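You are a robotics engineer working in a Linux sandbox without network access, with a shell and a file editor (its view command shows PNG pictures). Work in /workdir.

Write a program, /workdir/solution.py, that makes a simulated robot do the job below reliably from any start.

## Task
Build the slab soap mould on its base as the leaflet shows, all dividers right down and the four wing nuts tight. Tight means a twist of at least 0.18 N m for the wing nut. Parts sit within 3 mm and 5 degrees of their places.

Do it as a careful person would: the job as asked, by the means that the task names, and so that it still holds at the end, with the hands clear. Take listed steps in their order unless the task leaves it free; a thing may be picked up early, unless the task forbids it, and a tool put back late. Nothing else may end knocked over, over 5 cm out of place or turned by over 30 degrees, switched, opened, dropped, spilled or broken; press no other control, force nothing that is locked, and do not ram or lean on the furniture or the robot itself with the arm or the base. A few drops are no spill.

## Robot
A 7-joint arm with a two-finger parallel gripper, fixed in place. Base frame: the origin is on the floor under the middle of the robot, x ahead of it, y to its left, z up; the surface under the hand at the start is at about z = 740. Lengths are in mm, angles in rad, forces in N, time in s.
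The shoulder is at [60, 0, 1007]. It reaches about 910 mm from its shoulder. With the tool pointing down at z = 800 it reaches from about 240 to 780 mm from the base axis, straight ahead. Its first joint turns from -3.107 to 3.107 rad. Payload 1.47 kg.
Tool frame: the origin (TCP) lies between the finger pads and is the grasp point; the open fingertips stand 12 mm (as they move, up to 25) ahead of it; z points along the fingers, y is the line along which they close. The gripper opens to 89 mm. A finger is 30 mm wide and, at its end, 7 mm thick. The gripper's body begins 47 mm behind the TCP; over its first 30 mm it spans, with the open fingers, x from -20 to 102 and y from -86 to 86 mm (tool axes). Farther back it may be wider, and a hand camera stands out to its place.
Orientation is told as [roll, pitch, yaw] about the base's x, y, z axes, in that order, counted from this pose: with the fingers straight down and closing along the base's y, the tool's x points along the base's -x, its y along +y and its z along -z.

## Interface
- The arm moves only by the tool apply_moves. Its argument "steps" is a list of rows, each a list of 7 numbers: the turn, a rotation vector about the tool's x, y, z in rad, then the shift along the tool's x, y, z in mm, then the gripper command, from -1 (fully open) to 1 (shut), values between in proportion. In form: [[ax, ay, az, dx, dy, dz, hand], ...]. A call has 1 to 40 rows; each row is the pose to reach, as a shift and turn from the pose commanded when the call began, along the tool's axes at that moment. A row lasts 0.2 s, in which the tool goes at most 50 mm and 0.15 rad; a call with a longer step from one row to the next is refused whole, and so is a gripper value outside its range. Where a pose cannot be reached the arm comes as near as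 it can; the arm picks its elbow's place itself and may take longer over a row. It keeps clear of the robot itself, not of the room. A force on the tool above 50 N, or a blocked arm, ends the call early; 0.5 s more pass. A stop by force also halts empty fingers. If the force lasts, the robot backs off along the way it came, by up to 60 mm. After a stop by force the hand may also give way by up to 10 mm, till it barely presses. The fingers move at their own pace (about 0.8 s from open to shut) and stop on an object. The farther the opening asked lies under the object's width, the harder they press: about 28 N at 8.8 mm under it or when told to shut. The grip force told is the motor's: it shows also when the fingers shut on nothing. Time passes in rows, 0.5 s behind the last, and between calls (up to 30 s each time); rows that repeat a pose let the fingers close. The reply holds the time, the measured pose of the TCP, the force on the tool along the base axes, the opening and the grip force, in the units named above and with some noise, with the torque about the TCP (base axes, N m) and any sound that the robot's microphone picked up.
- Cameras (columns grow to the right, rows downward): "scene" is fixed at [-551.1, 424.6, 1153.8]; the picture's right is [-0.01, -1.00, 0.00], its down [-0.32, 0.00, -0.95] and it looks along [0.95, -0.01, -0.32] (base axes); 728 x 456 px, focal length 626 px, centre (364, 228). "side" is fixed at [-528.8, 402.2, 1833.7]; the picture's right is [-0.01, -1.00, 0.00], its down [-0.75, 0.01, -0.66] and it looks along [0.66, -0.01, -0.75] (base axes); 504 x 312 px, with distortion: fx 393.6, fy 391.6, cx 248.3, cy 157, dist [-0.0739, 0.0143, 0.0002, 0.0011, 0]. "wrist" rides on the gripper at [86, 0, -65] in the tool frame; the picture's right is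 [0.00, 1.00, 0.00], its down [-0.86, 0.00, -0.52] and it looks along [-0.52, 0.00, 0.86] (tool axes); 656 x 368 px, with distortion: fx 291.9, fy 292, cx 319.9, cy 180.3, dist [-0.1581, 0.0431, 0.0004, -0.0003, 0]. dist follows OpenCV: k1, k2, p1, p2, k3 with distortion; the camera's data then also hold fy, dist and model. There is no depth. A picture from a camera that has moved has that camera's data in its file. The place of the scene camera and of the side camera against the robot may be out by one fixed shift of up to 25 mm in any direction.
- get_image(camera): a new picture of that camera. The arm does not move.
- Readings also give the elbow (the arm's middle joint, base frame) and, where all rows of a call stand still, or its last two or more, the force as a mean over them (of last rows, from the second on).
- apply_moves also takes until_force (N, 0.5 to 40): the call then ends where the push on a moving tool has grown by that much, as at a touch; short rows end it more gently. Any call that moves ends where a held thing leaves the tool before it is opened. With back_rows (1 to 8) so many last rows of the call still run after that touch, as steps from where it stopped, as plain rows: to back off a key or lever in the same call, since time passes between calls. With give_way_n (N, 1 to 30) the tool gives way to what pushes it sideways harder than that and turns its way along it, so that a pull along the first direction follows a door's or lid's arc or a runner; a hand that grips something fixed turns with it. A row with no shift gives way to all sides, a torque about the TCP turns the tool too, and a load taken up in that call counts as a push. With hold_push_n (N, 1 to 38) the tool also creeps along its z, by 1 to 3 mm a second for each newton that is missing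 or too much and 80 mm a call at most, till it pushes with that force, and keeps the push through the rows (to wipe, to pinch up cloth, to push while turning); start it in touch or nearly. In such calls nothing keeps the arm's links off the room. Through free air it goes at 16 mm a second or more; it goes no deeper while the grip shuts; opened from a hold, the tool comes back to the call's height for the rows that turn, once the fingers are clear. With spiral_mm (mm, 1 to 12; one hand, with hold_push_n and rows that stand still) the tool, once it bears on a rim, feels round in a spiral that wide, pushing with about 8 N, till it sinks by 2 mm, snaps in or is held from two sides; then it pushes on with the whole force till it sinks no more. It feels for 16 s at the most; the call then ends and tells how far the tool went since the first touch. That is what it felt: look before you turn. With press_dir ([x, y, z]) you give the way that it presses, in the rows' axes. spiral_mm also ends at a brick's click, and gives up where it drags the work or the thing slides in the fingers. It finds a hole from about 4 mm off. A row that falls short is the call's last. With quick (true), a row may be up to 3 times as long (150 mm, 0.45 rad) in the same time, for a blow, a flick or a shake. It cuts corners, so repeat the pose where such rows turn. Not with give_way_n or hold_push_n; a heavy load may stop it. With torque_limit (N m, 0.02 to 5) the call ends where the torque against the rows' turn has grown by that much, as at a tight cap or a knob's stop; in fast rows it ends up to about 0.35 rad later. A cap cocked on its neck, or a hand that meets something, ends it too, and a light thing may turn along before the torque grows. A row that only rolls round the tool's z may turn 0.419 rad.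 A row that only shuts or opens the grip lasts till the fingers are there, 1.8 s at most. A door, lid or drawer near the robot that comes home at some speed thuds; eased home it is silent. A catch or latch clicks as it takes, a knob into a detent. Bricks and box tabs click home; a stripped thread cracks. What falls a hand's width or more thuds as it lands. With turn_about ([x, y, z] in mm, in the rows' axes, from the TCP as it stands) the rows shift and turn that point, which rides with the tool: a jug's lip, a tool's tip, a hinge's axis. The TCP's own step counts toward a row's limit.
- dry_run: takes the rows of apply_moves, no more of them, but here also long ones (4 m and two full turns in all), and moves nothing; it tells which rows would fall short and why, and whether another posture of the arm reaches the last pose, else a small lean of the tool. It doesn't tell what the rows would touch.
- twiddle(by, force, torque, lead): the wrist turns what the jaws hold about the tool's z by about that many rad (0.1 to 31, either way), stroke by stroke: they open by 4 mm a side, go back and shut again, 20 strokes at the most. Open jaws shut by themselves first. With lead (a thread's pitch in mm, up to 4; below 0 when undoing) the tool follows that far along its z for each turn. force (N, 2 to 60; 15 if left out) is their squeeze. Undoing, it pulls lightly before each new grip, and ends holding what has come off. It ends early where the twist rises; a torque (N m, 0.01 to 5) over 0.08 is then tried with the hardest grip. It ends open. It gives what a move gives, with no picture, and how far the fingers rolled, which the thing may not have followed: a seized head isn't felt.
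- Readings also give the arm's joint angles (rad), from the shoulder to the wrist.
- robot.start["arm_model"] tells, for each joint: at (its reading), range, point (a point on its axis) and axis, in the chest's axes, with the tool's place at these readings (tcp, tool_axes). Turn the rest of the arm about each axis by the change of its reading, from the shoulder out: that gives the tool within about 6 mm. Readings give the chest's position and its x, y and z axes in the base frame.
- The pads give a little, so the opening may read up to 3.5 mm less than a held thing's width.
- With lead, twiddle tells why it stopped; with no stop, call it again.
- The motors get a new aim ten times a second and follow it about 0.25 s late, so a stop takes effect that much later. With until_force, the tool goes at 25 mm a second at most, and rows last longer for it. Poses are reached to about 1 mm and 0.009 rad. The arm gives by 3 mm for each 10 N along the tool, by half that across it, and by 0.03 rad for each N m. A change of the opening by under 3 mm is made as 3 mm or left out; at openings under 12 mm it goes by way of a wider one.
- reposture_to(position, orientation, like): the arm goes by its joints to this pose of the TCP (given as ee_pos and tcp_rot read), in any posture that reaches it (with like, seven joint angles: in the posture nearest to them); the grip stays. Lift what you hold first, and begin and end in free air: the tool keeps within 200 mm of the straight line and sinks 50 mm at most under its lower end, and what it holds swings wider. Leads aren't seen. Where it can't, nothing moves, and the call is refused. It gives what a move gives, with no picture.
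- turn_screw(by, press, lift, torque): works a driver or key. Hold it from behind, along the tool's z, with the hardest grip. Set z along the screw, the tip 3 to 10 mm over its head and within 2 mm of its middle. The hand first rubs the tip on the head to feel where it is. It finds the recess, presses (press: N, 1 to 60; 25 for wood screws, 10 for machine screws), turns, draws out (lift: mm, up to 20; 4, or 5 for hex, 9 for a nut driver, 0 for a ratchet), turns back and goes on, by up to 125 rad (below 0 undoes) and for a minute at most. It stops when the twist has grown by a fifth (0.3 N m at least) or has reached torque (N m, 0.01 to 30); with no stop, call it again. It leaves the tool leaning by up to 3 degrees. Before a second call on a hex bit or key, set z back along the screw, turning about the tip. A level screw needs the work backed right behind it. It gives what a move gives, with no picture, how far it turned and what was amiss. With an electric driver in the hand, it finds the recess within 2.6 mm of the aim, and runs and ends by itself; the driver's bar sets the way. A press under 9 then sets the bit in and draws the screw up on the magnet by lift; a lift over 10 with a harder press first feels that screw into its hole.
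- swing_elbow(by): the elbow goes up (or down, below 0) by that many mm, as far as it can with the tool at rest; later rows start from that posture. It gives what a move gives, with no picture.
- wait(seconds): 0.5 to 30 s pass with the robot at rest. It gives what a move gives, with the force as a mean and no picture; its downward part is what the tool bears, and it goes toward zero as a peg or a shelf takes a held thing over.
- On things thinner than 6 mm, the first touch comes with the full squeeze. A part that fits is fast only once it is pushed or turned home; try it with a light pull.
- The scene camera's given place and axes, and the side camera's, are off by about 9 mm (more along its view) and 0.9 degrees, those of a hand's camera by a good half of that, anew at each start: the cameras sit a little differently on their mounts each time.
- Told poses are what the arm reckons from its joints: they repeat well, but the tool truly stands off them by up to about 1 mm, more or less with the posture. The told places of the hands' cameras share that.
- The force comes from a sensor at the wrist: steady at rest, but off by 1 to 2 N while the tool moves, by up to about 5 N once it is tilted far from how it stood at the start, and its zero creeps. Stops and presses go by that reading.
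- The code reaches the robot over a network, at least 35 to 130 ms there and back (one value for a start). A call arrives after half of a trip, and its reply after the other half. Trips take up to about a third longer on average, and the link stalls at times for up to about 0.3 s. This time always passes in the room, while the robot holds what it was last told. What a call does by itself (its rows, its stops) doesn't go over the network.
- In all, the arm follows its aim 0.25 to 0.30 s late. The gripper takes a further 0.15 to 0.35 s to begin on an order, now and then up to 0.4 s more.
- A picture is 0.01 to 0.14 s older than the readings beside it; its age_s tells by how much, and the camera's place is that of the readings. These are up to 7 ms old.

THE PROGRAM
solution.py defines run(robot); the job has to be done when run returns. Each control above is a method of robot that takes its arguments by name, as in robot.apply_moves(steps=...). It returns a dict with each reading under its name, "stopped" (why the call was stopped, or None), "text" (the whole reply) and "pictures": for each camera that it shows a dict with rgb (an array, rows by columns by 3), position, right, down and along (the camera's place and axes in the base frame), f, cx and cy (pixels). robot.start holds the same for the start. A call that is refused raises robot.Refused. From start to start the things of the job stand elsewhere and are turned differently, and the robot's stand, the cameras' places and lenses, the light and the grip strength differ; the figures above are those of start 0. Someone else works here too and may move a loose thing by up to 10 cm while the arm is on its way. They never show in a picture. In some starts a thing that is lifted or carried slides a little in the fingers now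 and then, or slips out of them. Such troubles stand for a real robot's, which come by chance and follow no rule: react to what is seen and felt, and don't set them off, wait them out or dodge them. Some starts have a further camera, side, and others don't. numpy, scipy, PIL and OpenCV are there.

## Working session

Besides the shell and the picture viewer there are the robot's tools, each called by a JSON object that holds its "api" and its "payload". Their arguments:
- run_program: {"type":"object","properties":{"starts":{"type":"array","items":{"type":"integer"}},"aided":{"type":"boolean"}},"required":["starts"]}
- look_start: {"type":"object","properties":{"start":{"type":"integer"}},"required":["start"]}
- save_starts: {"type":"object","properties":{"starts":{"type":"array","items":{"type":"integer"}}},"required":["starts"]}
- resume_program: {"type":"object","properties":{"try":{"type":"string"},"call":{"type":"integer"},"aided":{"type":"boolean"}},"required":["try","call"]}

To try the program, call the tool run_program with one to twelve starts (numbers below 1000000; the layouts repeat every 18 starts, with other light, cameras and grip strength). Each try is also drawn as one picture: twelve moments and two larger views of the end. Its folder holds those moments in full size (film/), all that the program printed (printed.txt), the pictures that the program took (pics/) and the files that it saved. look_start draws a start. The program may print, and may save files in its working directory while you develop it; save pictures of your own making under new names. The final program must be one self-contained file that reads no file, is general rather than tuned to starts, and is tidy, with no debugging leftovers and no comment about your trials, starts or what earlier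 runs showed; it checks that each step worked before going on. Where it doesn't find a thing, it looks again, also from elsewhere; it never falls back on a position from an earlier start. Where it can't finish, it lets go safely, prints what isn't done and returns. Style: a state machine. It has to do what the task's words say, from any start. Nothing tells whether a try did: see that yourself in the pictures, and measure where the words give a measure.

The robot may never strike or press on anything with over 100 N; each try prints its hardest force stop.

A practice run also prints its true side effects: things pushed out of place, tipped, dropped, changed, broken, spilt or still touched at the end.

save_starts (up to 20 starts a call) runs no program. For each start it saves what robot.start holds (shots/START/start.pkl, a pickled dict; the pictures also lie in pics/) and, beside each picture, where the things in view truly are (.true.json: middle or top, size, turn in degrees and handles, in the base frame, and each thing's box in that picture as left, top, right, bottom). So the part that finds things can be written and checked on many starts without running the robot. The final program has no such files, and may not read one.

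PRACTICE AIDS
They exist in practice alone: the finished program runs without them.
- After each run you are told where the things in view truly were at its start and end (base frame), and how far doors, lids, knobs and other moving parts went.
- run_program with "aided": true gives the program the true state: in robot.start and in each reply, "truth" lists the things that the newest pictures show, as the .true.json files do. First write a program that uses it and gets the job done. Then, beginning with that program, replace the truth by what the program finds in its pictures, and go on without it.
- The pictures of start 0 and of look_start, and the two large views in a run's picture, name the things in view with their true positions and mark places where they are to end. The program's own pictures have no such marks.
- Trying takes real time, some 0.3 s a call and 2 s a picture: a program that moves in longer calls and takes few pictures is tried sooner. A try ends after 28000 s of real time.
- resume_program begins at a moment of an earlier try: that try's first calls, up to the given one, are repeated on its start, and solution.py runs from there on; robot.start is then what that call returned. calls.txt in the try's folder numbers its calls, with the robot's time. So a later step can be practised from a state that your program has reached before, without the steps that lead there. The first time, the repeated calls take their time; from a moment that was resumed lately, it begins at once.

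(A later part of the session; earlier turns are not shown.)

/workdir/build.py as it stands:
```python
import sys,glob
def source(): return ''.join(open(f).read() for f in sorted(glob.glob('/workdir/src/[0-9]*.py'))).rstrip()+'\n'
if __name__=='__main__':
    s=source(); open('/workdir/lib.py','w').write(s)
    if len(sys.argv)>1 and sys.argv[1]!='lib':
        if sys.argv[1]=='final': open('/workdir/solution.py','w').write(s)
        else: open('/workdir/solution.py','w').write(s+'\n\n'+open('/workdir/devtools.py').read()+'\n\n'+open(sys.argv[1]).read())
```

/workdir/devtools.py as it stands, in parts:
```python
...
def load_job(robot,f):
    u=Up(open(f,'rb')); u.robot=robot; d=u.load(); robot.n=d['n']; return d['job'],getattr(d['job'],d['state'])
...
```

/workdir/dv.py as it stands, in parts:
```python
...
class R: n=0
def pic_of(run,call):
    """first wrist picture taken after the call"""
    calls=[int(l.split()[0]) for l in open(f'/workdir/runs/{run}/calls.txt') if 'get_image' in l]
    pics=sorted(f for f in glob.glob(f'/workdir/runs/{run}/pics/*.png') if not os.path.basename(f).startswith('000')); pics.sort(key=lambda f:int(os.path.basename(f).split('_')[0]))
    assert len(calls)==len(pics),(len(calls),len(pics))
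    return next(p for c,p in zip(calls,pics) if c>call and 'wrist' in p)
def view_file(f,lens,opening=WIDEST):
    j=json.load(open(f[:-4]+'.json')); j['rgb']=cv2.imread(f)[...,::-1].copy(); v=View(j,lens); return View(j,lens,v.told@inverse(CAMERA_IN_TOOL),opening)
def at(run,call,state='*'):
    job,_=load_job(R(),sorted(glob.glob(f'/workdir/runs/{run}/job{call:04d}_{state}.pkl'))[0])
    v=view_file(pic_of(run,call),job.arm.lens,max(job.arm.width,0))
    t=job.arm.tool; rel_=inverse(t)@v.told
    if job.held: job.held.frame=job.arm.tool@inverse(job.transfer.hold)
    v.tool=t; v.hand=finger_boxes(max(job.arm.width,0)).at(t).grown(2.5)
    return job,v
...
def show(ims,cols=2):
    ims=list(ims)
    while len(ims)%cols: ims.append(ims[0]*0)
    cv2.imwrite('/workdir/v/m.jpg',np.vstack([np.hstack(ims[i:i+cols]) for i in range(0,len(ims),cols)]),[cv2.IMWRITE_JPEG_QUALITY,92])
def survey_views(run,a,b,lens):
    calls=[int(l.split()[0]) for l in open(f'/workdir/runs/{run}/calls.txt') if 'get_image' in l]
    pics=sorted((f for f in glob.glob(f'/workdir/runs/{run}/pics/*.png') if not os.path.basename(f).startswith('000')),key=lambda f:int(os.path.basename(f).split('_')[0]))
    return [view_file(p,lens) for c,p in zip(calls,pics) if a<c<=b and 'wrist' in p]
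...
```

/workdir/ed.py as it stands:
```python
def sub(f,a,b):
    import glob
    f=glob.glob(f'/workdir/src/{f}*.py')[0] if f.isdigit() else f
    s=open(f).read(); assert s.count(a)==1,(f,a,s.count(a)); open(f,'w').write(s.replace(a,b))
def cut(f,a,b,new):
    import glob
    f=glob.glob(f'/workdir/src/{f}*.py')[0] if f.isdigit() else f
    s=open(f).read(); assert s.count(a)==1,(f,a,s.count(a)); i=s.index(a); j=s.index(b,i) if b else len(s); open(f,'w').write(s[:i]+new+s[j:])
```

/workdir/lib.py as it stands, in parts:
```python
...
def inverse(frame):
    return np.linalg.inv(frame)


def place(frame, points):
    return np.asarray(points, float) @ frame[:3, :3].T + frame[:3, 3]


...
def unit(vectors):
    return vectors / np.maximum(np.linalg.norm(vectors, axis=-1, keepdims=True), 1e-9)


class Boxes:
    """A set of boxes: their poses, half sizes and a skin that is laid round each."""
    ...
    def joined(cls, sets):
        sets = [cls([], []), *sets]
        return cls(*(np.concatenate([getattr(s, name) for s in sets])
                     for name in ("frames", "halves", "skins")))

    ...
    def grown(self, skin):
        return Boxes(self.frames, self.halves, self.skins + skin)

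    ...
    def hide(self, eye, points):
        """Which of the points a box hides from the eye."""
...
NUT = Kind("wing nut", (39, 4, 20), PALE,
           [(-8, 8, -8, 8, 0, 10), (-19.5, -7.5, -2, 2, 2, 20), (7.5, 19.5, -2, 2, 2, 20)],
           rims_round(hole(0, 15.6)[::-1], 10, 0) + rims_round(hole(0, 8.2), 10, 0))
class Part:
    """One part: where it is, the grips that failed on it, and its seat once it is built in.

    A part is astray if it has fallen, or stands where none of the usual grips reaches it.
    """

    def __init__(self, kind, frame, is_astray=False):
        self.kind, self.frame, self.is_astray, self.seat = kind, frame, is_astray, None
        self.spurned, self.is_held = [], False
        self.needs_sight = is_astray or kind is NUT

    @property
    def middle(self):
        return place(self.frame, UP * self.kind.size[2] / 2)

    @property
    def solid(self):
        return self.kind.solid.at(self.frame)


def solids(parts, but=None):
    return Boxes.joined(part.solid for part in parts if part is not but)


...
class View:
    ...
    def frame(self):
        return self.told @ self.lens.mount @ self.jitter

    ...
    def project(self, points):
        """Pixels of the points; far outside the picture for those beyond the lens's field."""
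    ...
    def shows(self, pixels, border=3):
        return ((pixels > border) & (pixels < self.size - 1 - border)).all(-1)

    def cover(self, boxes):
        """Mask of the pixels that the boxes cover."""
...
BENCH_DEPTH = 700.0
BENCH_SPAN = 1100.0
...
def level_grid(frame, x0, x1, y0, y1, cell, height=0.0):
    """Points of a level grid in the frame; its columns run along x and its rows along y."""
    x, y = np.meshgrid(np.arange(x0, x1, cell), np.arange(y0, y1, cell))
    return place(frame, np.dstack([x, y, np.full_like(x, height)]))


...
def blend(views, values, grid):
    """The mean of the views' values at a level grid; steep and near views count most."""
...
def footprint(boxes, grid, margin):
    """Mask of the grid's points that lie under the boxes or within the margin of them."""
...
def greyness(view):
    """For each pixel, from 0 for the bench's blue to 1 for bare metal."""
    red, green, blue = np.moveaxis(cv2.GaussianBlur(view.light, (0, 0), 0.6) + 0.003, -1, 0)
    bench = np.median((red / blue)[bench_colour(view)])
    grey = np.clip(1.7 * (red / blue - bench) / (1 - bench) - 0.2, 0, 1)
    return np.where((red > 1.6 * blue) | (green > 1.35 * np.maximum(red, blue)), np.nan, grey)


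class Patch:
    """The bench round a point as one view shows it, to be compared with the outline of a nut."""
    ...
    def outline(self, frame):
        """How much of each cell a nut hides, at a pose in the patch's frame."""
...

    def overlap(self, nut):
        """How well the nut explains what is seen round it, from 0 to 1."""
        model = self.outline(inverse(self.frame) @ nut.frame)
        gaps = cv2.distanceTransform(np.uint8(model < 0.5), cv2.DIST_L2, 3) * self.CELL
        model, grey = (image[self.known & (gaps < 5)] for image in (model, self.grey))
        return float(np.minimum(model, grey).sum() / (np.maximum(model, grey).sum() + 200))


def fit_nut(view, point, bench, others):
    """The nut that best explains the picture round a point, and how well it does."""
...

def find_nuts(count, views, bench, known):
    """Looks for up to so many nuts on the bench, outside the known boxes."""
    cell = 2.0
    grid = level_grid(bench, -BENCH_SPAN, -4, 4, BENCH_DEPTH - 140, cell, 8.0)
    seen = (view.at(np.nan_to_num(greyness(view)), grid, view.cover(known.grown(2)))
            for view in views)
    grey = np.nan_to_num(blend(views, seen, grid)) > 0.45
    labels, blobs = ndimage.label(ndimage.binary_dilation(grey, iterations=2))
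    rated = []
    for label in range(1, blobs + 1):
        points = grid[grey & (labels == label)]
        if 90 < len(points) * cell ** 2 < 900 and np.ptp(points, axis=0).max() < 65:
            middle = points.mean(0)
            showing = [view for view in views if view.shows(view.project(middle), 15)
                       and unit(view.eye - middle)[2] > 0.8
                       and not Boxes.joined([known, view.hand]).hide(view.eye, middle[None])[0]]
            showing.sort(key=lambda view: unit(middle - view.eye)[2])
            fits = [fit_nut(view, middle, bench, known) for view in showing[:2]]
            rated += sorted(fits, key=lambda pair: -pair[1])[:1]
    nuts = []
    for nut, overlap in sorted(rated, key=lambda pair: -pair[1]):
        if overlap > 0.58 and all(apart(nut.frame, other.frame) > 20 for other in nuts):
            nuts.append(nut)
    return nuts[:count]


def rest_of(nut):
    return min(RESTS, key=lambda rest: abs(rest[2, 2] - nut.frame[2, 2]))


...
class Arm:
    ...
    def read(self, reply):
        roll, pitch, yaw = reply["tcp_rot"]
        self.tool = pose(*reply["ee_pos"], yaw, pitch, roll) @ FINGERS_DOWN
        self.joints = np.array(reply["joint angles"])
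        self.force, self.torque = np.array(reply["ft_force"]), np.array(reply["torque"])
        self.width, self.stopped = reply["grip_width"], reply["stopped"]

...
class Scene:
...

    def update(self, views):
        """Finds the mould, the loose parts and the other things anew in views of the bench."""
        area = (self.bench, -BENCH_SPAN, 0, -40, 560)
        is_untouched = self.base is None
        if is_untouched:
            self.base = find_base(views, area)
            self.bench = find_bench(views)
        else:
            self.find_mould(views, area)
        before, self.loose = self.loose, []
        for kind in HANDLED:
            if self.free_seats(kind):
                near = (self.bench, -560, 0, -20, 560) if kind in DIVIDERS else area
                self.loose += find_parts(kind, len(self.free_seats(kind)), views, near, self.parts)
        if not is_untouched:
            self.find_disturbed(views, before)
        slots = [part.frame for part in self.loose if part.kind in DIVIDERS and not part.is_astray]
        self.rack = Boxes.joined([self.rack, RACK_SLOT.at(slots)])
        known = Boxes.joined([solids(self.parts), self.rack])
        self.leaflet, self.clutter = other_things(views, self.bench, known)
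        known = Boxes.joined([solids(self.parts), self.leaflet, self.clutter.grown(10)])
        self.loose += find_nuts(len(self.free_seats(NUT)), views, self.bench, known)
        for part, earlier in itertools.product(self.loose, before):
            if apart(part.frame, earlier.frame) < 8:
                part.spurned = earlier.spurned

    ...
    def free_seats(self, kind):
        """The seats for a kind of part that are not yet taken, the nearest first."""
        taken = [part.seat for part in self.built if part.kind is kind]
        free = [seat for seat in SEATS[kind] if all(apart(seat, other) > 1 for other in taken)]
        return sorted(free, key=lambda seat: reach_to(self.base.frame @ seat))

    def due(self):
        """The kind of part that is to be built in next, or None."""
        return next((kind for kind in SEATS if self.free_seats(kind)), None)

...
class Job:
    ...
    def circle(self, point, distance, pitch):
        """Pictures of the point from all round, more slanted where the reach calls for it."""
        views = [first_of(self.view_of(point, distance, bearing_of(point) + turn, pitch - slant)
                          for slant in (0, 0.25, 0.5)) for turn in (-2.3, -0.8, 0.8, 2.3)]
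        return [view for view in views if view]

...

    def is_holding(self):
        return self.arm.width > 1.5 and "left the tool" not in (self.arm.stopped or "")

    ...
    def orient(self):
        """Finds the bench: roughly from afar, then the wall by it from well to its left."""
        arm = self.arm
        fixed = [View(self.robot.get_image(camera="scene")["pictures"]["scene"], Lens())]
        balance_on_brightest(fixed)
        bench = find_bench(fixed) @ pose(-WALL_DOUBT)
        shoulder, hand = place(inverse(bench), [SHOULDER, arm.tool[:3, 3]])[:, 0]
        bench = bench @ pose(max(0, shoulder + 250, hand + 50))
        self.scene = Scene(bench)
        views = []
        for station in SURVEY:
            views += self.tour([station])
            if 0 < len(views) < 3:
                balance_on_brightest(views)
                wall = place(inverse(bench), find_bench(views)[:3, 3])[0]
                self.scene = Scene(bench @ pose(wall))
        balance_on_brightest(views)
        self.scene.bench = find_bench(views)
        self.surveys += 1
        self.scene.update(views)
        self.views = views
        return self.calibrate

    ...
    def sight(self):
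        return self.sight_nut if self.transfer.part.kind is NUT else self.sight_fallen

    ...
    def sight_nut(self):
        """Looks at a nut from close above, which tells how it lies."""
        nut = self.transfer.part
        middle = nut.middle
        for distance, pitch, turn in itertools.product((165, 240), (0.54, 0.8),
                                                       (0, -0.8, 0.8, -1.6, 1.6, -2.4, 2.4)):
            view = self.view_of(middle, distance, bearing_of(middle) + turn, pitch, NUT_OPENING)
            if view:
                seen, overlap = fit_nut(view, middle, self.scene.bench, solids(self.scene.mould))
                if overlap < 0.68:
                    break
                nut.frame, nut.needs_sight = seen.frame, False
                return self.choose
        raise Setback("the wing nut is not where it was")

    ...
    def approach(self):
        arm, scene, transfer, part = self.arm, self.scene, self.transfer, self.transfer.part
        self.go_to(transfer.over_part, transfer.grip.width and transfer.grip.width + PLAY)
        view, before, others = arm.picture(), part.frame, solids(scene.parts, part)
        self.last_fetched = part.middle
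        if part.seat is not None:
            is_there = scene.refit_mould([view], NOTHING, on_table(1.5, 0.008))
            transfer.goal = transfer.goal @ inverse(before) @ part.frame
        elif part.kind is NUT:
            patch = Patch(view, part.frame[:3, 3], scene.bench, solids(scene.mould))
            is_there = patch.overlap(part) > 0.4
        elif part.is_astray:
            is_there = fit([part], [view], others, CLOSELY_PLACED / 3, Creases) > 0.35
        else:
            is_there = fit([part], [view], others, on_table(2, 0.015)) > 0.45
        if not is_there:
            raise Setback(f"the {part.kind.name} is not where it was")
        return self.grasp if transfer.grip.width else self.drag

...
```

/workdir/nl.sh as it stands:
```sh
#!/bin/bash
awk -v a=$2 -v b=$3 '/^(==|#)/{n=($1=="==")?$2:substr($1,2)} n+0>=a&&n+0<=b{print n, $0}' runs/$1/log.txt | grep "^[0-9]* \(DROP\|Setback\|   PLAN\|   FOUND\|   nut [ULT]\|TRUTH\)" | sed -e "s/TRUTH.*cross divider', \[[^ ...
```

View /workdir/v/m.jpg

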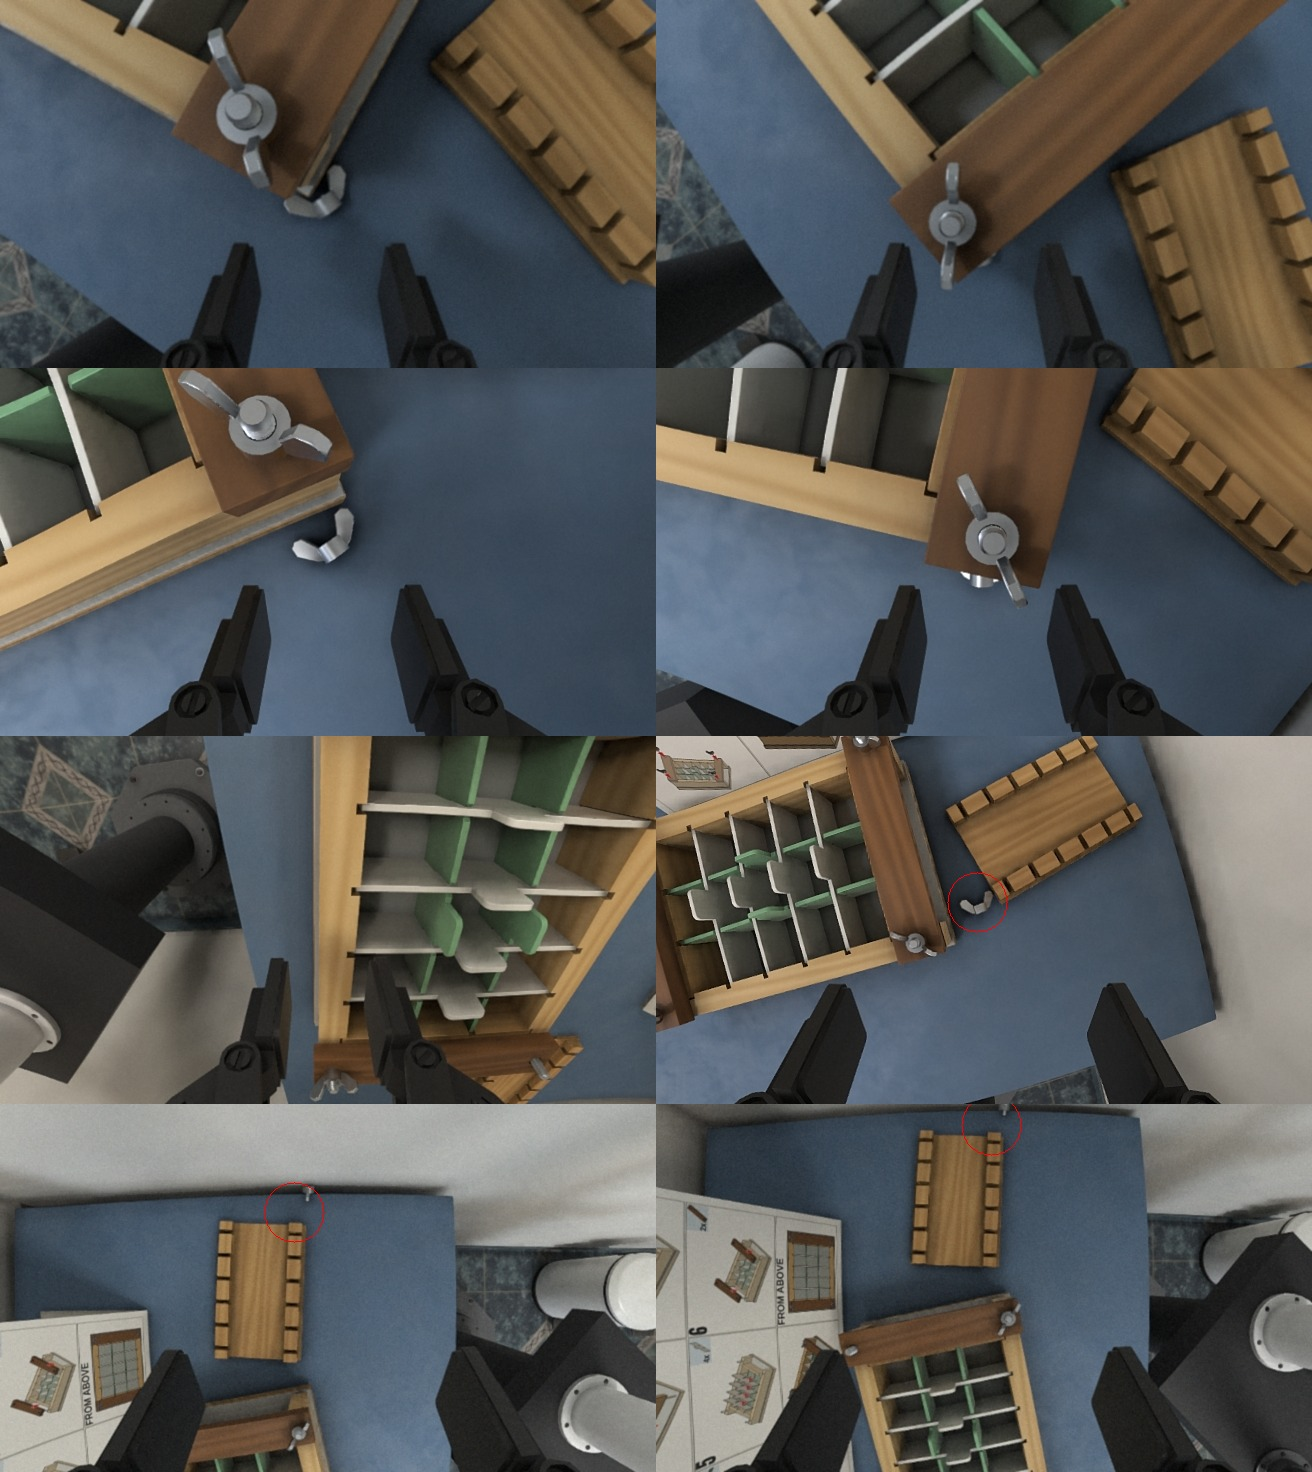

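```bash
cd /workdir && cat > q66.py <<'EOF'
from dv import *
def study(run,a,b,p):
    job,_=load_job(R(),glob.glob(f'runs/{run}/job{b+2:04d}_*.pkl')[0]); sc=job.scene
    views=survey_views(run,a,b,job.arm.lens); bench=sc.bench
    known=Boxes.joined([solids(sc.parts),sc.leaflet,sc.clutter.grown(10)])
    grid=level_grid(bench,-600,-4,4,400,2.0,8.0)
    seen=(v.at(np.nan_to_num(greyness(v)),grid,v.cover(known.grown(2))) for v in views)
    g=blend(views,seen,grid); im=np.dstack([np.nan_to_num(g)*255]*3).astype(np.uint8); im[np.isnan(g)]=(80,0,0)
    im[footprint(sc.clutter,grid,0)]=(0,0,200); im[footprint(sc.rack,grid,0)&(np.nan_to_num(g)<0.1)]=(0,70,70)
    q=place(inverse(bench),p); cv2.circle(im,(int((q[0]+600)/2),int((q[1]-4)/2)),18,(0,255,0),1)
    LOUD[0]=True; print(run,len(find_nuts(4,views,bench,known)))
    vs=[v for v in views if v.shows(v.project(np.array(p,float)),20)]; vs.sort(key=lambda v:unit(p-v.eye)[2]); v=vs[0]; x,y=map(int,v.project(np.array(p,float)))
    crop=cv2.resize(cv2.getRectSubPix(v.rgb[...,::-1].copy(),(149,99),(x,y)),(596,396),interpolation=cv2.INTER_CUBIC)
    return [cv2.resize(im[::-1],(596,396),interpolation=cv2.INTER_NEAREST),crop]
if __name__=='__main__':
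    show(study('054_start69',1977,2027,(490,232,747))+study('054_start67',1148,1188,(480,298,747))+study('054_start73',940,989,(526,111,746)))
EOF
python3 q66.py
```

```text
054_start69 0
   nut L [487.39 293.71] 153 0.66
   nut L [487.83 292.57] 156 0.66
054_start67 1Traceback (most recent call last):
  File "/workdir/q66.py", line 16, in <module>
    show(study('054_start69',1977,2027,(490,232,747))+study('054_start67',1148,1188,(480,298,747))+study('054_start73',940,989,(526,111,746)))
                                                                                                   ~~~~~^^^^^^^^^^^^^^^^^^^^^^^^^^^^^^^^^^^^^
  File "/workdir/q66.py", line 9, in study
    im[footprint(sc.clutter,grid,0)]=(0,0,200); im[footprint(sc.rack,grid,0)&(np.nan_to_num(g)<0.1)]=(0,70,70)
    ~~^^^^^^^^^^^^^^^^^^^^^^^^^^^^^^
IndexError: boolean index did not match indexed array along axis 0; size of axis is 1 but size of corresponding boolean axis is 198
```

View /workdir/v/m.jpg

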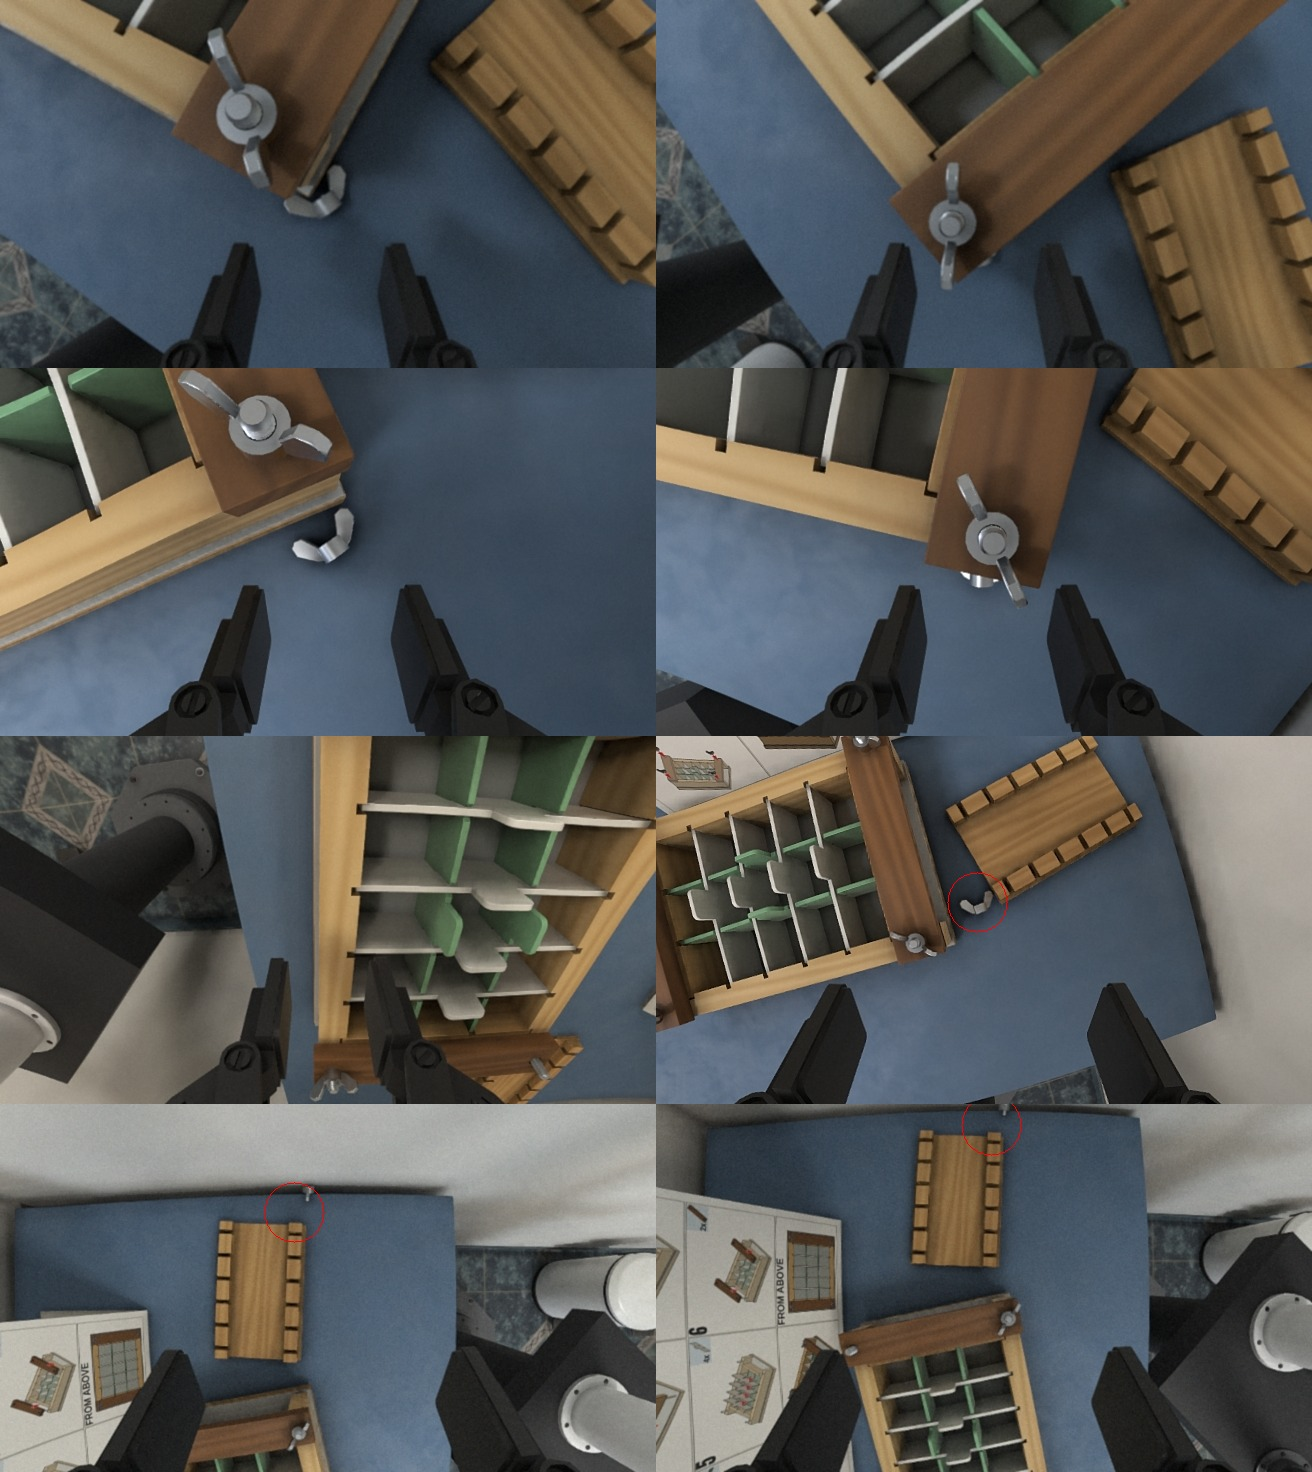

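```bash
cd /workdir && ./nl.sh 054_start73 880 995 130| tail -7; grep "^==" runs/054_start73/log.txt | awk '$2>880 && $2<995{printf "%s %s; ",$2,$3}'; echo; grep "^==" runs/054_start67/log.txt | awk '$2>1080 && $2<1195{printf "%s %s; ",$2,$3}'
```

```text
888    nut L [469.84 105.78] 102 0.83
890    PLAN wing nut [470. 106. 748.] yaw 102 tilt 90 | err [ 0.4 -1.  -0.8] tilt 90 || w=39 tips=[ 0. -3. 11.] dir=[ 0.   -0.98 -
893    nut L [469.84 105.78] 102 0.60
911    nut U [467.29 107.24] 123 0.83
917    nut U [467.29 107.24] 123 0.68
991 Setback in choose: no wing nut is to be seen
991 TRUTH, ([526, 111, 746], 53, 119), ([541, 356, 837], -83, 0), ([414, 228, 837], -86, 0)]
883 set_down; 887 sight; 887 sight_nut; 890 choose; 890 approach; 895 grasp; 900 carry; 904 set_down; 908 sight; 908 sight_nut; 913 choose; 913 approach; 919 grasp; 923 carry; 928 align; 930 start_thread; 937 run_down; 941 run_down; 945 run_down; 949 run_down; 953 run_down; 957 run_down; 961 run_down; 965 run_down; 969 run_down; 973 run_down; 977 run_down; 981 run_down; 985 tighten; 991 choose; 991 recover; 
1083 run_down; 1087 run_down; 1091 run_down; 1095 run_down; 1099 run_down; 1103 run_down; 1107 run_down; 1111 run_down; 1115 run_down; 1119 run_down; 1123 run_down; 1127 tighten; 1133 choose; 1133 approach; 1137 grasp; 1142 slide; 1147 choose; 1147 sight; 1147 sight_nut; 1154 recover; 1158 survey; 1190 choose; 1190 recover; 1193 survey; 
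```

```bash
cd /workdir && sed -i "s/+study('054_start67',1148,1188,(480,298,747))+study('054_start73',940,989,(526,111,746))/+study('054_start67',1158,1188,(480,298,747))/" q66.py && python3 q66.py
```

```text
054_start69 0
   nut U [450.6   80.58] -33 0.00
054_start67 0
```

View /workdir/v/m.jpg

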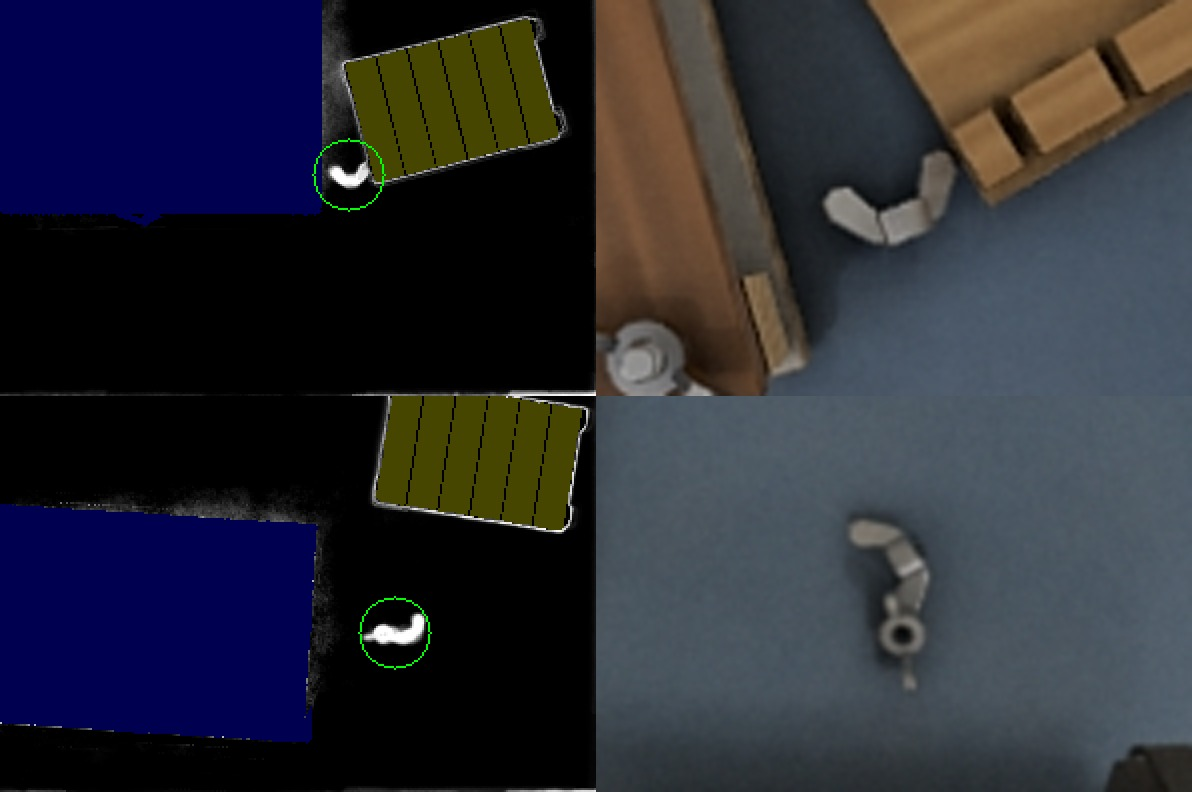

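```bash
cd /workdir && cat > e_.py <<'EOF'
from ed import *
sub('55','''    return np.where((red > 1.6 * blue) | (green > 1.35 * np.maximum(red, blue)), np.nan, grey)
''','''    coloured = (red > 1.6 * blue) | (green > 1.35 * np.maximum(red, blue))
    return np.where(ndimage.binary_dilation(coloured), np.nan, grey)
''')
sub('55','''    """For each pixel, from 0 for the bench's blue to 1 for bare metal."""''','''    """For each pixel, from 0 for the bench's blue to 1 for bare metal; NaN for other colours."""''')
sub('55','''    def overlap(self, nut):''','''    def hides(self, nut):
        """Whether much of the nut would be out of sight."""
        model = self.outline(inverse(self.frame) @ nut.frame)
        return model[self.known].sum() < 0.6 * model.sum()

    def overlap(self, nut):''')
cut('55','''def find_nuts(count''','''def rest_of(nut)''','''def specks(views, bench, known):
    """The middles of small grey things on the bench, outside the known boxes."""
    cell = 2.0
    grid = level_grid(bench, -BENCH_SPAN, -4, 4, BENCH_DEPTH - 140, cell, 8.0)
    seen = (view.at(np.nan_to_num(greyness(view)), grid, view.cover(known.grown(2)))
            for view in views)
    grey = np.float32(np.nan_to_num(blend(views, seen, grid)) > 0.45)
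    near, around = (ndimage.gaussian_filter(grey, spread / cell) for spread in (5, 20))
    peaks = (near == ndimage.maximum_filter(near, 9)) & (near > 0.3) & (around < 0.3)
    return grid[peaks][np.argsort(-near[peaks])[:16]]


def nut_near(point, views, bench, known):
    """(nut, overlap) by the better of the two steepest views that show the point."""
    showing = [view for view in views if view.shows(view.project(point), 15)
               and unit(view.eye - point)[2] > 0.8
               and not Boxes.joined([known, view.hand]).hide(view.eye, point[None])[0]]
    showing.sort(key=lambda view: unit(point - view.eye)[2])
    return max((fit_nut(view, point, bench, known) for view in showing[:2]),
               key=lambda pair: pair[1], default=(None, 0))


def find_nuts(count, views, bench, known, least):
    """Looks for up to so many nuts on the bench, with at least the given overlap."""
    rated = [(*nut_near(point, views, bench, known), point) for point in specks(views, bench, known)]
    nuts = []
    for nut, overlap, point in sorted(rated, key=lambda trio: -trio[1]):
        if any(np.linalg.norm(other.middle - point) < 50 for other in nuts):
            nut, overlap = nut_near(point, views, bench, Boxes.joined([known, solids(nuts)]))
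        if overlap > least and all(np.linalg.norm(other.middle - nut.middle) > 12
                                   for other in nuts):
            nuts.append(nut)
    return nuts[:count]


''')
sub('70','''    def update(self, views):
        """Finds the mould, the loose parts and the other things anew in views of the bench."""''','''    def update(self, views, leniency=0.0):
        """Finds the mould, the loose parts and the other things anew in views of the bench."""''')
sub('70','''views, self.bench, known)
        for part, earlier''','''views, self.bench, known,
                                0.58 - leniency)
        for part, earlier''')
sub('80','''        self.surveys += 1
        self.scene.update(views)
        for part''','''        self.surveys += 1
        self.scene.update(views, self.leniency)
        for part''')
sub('80','''    def is_holding(self):''','''    @property
    def leniency(self):
        """How much less a thing need look like a nut after setbacks, as it may rest oddly."""
        return 0.05 * min(max(self.setbacks - 1, 0), 5)

    def is_holding(self):''')
sub('80','''                seen, overlap = fit_nut(view, middle, self.scene.bench, solids(self.scene.mould))
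                if overlap < 0.68:''','''                seen, overlap = fit_nut(view, middle, scene.bench, solids(scene.parts, nut))
                if overlap < 0.68 - self.leniency:''')
sub('80','''        nut = self.transfer.part
        middle = nut.middle''','''        scene, nut = self.scene, self.transfer.part
        middle = nut.middle''')
sub('80','''            patch = Patch(view, part.frame[:3, 3], scene.bench, solids(scene.mould))
            is_there = patch.overlap(part) > 0.4
''','''            patch = Patch(view, part.frame[:3, 3], scene.bench, others)
            is_there = patch.hides(part) or patch.overlap(part) > 0.4 - self.leniency / 2
''')
EOF
python3 e_.py && python3 build.py lib && cat > q67.py <<'EOF'
from dv import *
# approach pictures: shown share & overlap
out=[]
for f in sorted(glob.glob('runs/054*/job*_grasp.pkl')):
    job,_=load_job(R(),f); p=job.transfer.part
    if p.kind is not NUT: continue
    run=f.split('/')[1]; n=int(os.path.basename(f)[3:7]); v=view_file(pic_of(run,n-2),job.arm.lens,job.arm.width)
    P=Patch(v,p.frame[:3,3],job.scene.bench,solids(job.scene.parts,p)); m=P.outline(inverse(P.frame)@p.frame)
    out.append((round(m[P.known].sum()/m.sum(),2),round(P.overlap(p),2)))
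out=np.array(out); print(len(out),np.percentile(out,[0,5,25,50],axis=0).T); print(out[out[:,0]<0.7].T); print(out[out[:,1]<0.5].T)
EOF
python3 q67.py
```

```text
153 [[0.   0.85 1.   1.  ]
 [0.   0.58 0.65 0.68]]
[[0.   0.33 0.6 ]
 [0.   0.56 0.63]]
[[0.   1.   1.   1.  ]
 [0.   0.44 0.41 0.48]]
```

```bash
cd /workdir && cat > q68.py <<'EOF'
from dv import *
# all surveys of a batch: nuts found against the truth
import ast
def surveys(run):
    L=open(f'runs/{run}/log.txt').read().split('\n'); S=[(int(l.split()[1]),l.split()[2],i) for i,l in enumerate(L) if l.startswith('== ')]
    for k,(n,s,i) in enumerate(S):
        if s=='survey' and k+1<len(S):
            T=next(ast.literal_eval(l[6:]) for l in L[i::-1] if l.startswith('TRUTH'))
            yield n,S[k+1][0],[t for t in T if t[0]=='wing nut' and t[1][2]<800]
for run in sorted(os.path.basename(d) for d in glob.glob('runs/'+sys.argv[1]+'*'))[int(sys.argv[2])::2]:
    for a,b,T in surveys(run):
        g=glob.glob(f'runs/{run}/job{b:04d}_*.pkl')
        if not g: continue
        job,_=load_job(R(),g[0]); sc=job.scene
        if sc.due() is not NUT: continue
        views=survey_views(run,a,b,job.arm.lens)
        known=Boxes.joined([solids(sc.mould),sc.leaflet,sc.clutter.grown(10)]); t=time.time()
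        ov=[]; _nn=nut_near
        def nn(*x):
            r=_nn(*x); ov.append(r); return r
        nut_near=nn; N=find_nuts(9,views,sc.bench,known,0.3); nut_near=_nn
        o={id(n):x for n,x in ov}
        d=lambda n:min([np.linalg.norm(n.middle-t[1]) for t in T]+[99])
        print(run[4:],a,'need',len(sc.free_seats(NUT)),'truth',len(T),'specks',len(ov),[f'{o[id(n)]:.2f}/{d(n):.0f}' for n in N],f'{time.time()-t:.0f}s',flush=True)
EOF
(python3 q68.py 054 0 > o1.txt 2>&1 & python3 q68.py 054 1 > o2.txt 2>&1; wait); cat o1.txt o2.txt | tr -d "'" | sed -e 's/start//' -e 's/need /n/' -e 's/truth /t/' -e 's/specks /s/'
```

```text
Traceback (most recent call last):
  File "/workdir/q68.py", line 24, in <module>
    print(run[4:],a,need,len(sc.free_seats(NUT)),truth,len(T),specks,len(ov),[f{o[id(n)]:.2f}/{d(n):.0f} for n in N],f{time.time()-t:.0f}s,flush=True)
                                                                                       ~^^^^^^^
KeyError: 140699695874128
Traceback (most recent call last):
  File "/workdir/q68.py", line 24, in <module>
    print(run[4:],a,need,len(sc.free_seats(NUT)),truth,len(T),specks,len(ov),[f{o[id(n)]:.2f}/{d(n):.0f} for n in N],f{time.time()-t:.0f}s,flush=True)
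                                                                                       ~^^^^^^^
KeyError: 140524781910736
```

```bash
cd /workdir && sed -i -e 's/nut_near=nn; N=/import dv; dv.nut_near=nn; N=/' -e 's/; nut_near=_nn/; dv.nut_near=_nn/' q68.py; (python3 q68.py 054 0 > o1.txt 2>&1 & python3 q68.py 054 1 > o2.txt 2>&1; wait); cat o1.txt o2.txt | tr -d "'" | sed -e 's/start//' -e 's/need /n/' -e 's/truth /t/' -e 's/specks /s/'
```

```text
66 430 n4 t3 s9 [0.78/0, 0.73/1, 0.72/1] 3s
66 565 n3 t2 s5 [0.81/1, 0.75/0] 4s
66 624 n3 t2 s9 [0.82/1, 0.78/2] 3s
66 821 n2 t1 s13 [0.77/1, 0.73/99] 10s
66 966 n1 t1 s16 [0.78/1] 25s
66 1028 n1 t1 s16 [0.84/0] 6s
66 1069 n1 t1 s16 [0.82/1] 6s
66 1121 n1 t1 s12 [0.83/0] 5s
66 1184 n1 t1 s16 [0.82/1] 15s
68 442 n4 t3 s8 [0.84/1, 0.84/1, 0.77/1, 0.66/99] 4s
68 682 n3 t3 s28 [0.81/2, 0.62/99, 0.54/99] 12s
68 925 n2 t1 s4 [0.79/1, 0.75/99] 2s
68 1106 n1 t1 s7 [0.82/38] 1s
68 1199 n1 t1 s7 [0.76/1] 1s
68 1267 n1 t1 s20 [0.55/99, 0.55/99, 0.62/99, 0.67/99] 16s
68 1357 n1 t1 s9 [0.71/46] 2s
70 545 n4 t3 s8 [0.79/0, 0.76/99, 0.75/1, 0.70/4] 5s
70 721 n3 t2 s18 [0.78/99, 0.75/99, 0.72/1, 0.69/99, 0.63/2, 0.38/99] 7s
70 793 n3 t2 s16 [0.78/99, 0.75/1, 0.65/1] 17s
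70 907 n3 t2 s16 [0.75/1, 0.71/99, 0.69/1] 21s
70 1081 n2 t1 s16 [0.77/69, 0.75/0] 15s
70 1302 n1 t1 s11 [0.73/1, 0.72/99, 0.70/99, 0.74/99] 6s
72 430 n4 t3 s8 [0.82/1, 0.79/1, 0.77/99, 0.75/1] 4s
72 602 n3 t2 s8 [0.83/1, 0.74/1, 0.72/99] 5s
72 780 n2 t1 s15 [0.75/1, 0.74/99] 3s
72 932 n1 t0 s16 [0.44/99] 20s
72 971 n1 t0 s20 [0.50/99] 22s
72 1009 n1 t0 s16 [0.42/99] 8s
72 1048 n1 t0 s22 [0.41/99, 0.37/99] 14s
72 1086 n1 t0 s17 [0.46/99] 11s
74 409 n4 t3 s13 [0.82/1, 0.82/58, 0.72/1, 0.71/1] 4s
74 560 n3 t2 s8 [0.83/71, 0.72/2, 0.71/1, 0.61/99] 3s
74 807 n2 t2 s8 [0.75/1, 0.73/2] 2s
74 978 n1 t1 s9 [0.77/1] 1s
76 448 n4 t3 s16 [0.83/84, 0.77/2, 0.76/1, 0.76/0] 12s
76 599 n3 t2 s6 [0.82/83, 0.77/1, 0.76/1] 2s
76 775 n2 t1 s16 [0.73/99, 0.71/4] 17s
76 1013 n1 t1 s16 [0.76/1] 17s
67 541 n4 t2 s12 [0.84/1, 0.78/88, 0.75/2] 5s
67 665 n4 t2 s10 [0.81/99, 0.76/1, 0.73/99, 0.72/2, 0.71/99] 4s
67 842 n3 t3 s9 [0.73/1, 0.72/3, 0.68/99] 6s
67 955 n3 t3 s6 [0.75/2, 0.71/99, 0.63/5] 4s
67 1158 n2 t2 s21 [0.68/4, 0.70/2, 0.59/99, 0.67/99] 8s
67 1193 n2 t2 s18 [0.72/99, 0.69/99, 0.65/4, 0.57/99, 0.52/99, 0.60/99] 12s
67 1244 n2 t0 s18 [0.67/99, 0.64/99, 0.58/99, 0.56/99, 0.55/99] 17s
67 1295 n2 t0 s9 [0.71/99, 0.63/99, 0.56/99, 0.57/99] 6s
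67 1346 n2 t0 s19 [0.67/99, 0.59/99, 0.59/99] 9s
69 1469 n4 t3 s14 [0.82/71, 0.77/0, 0.75/0, 0.73/1, 0.62/99, 0.80/99] 5s
69 1615 n3 t2 s11 [0.83/99, 0.76/1, 0.76/1, 0.67/99, 0.66/99] 7s
69 1768 n2 t1 s16 [0.83/99, 0.72/1, 0.57/99] 3s
69 1837 n2 t1 s3 [0.74/99, 0.71/1] 3s
69 1981 n1 t1 s18 [0.76/1, 0.62/99, 0.82/99] 11s
69 2032 n1 t1 s17 [0.75/1, 0.55/99, 0.56/99, 0.58/99] 13s
69 2082 n1 t1 s18 [0.75/1, 0.56/99, 0.59/99, 0.59/99] 12s
69 2133 n1 t1 s13 [0.75/2, 0.57/99, 0.56/99, 0.55/99] 10s
69 2183 n1 t1 s18 [0.76/1, 0.63/99, 0.61/99, 0.55/99] 12s
71 459 n4 t3 s7 [0.82/99, 0.76/0, 0.74/1, 0.73/1] 3s
71 604 n3 t2 s27 [0.85/99, 0.62/99, 0.55/99, 0.56/99, 0.66/99, 0.79/99, 0.67/99] 11s
71 774 n2 t1 s10 [0.81/65, 0.73/1] 2s
71 844 n2 t1 s5 [0.74/1, 0.71/87] 2s
71 1034 n1 t0 s3 [0.76/99] 1s
73 423 n4 t3 s5 [0.81/0, 0.81/99, 0.79/0, 0.77/0] 3s
73 565 n3 t2 s10 [0.83/1, 0.82/99, 0.77/1, 0.63/99, 0.54/99, 0.65/99] 6s
73 640 n3 t2 s5 [0.81/99, 0.77/1, 0.77/1] 2s
73 816 n2 t2 s3 [0.82/2, 0.80/1] 2s
73 995 n1 t1 s3 [0.80/1] 1s
73 1112 n1 t1 s9 [0.79/1, 0.63/99, 0.56/99, 0.63/99] 8s
75 495 n4 t3 s9 [0.83/1, 0.81/83, 0.77/1, 0.72/0, 0.63/99] 5s
75 645 n3 t2 s16 [0.85/94, 0.85/1, 0.76/1] 17s
75 822 n2 t2 s3 [0.78/0, 0.77/2] 2s
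75 957 n1 t1 s10 [0.78/1, 0.56/99, 0.56/99, 0.58/99] 6s
75 1021 n1 t1 s17 [0.79/1, 0.63/99, 0.52/99] 11s
75 1086 n1 t1 s16 [0.79/1] 7s
75 1151 n1 t1 s16 [0.78/1] 8s
75 1216 n1 t1 s4 [0.78/1] 1s
77 464 n4 t3 s4 [0.80/3, 0.77/90, 0.74/3, 0.72/3] 3s
77 625 n3 t3 s7 [0.84/2, 0.80/3, 0.75/2, 0.55/99] 5s
77 780 n2 t2 s3 [0.72/2, 0.67/3] 1s
77 926 n1 t1 s2 [0.64/1] 2s
```

```bash
cd /workdir && cat > q69.py <<'EOF'
from dv import *
import dv
ims=[]
for run,a in (('66',821),('70',1302),('67',1244),('69',1981),('71',604),('68',1267),('73',565),('75',957),('66',1028)):
    run='054_start'+run; f=min(g for g in glob.glob(f'runs/{run}/job*_choose.pkl') if int(os.path.basename(g)[3:7])>a); b=int(os.path.basename(f)[3:7])
    job,_=load_job(R(),f); sc=job.scene; views=survey_views(run,a,b,job.arm.lens)
    known=Boxes.joined([solids(sc.mould),sc.leaflet,sc.clutter.grown(10)])
    grid=level_grid(sc.bench,-1100,-4,4,560,2.0,8.0)
    g=blend(views,(v.at(np.nan_to_num(greyness(v)),grid,v.cover(known.grown(2))) for v in views),grid)
    im=np.dstack([np.nan_to_num(g)*255]*3).astype(np.uint8); im[np.isnan(g)]=(80,0,0)
    px=lambda p:(int((place(inverse(sc.bench),p)[0]+1100)/2),int((place(inverse(sc.bench),p)[1]-4)/2))
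    for p in specks(views,sc.bench,known): cv2.circle(im,px(p),3,(0,0,255),-1)
    for n in find_nuts(9,views,sc.bench,known,0.3): cv2.circle(im,px(n.middle),14,(0,255,0),1)
    ims.append(im[::-1])
show(ims,3)
EOF
python3 q69.py
```

```text
(no output)
```

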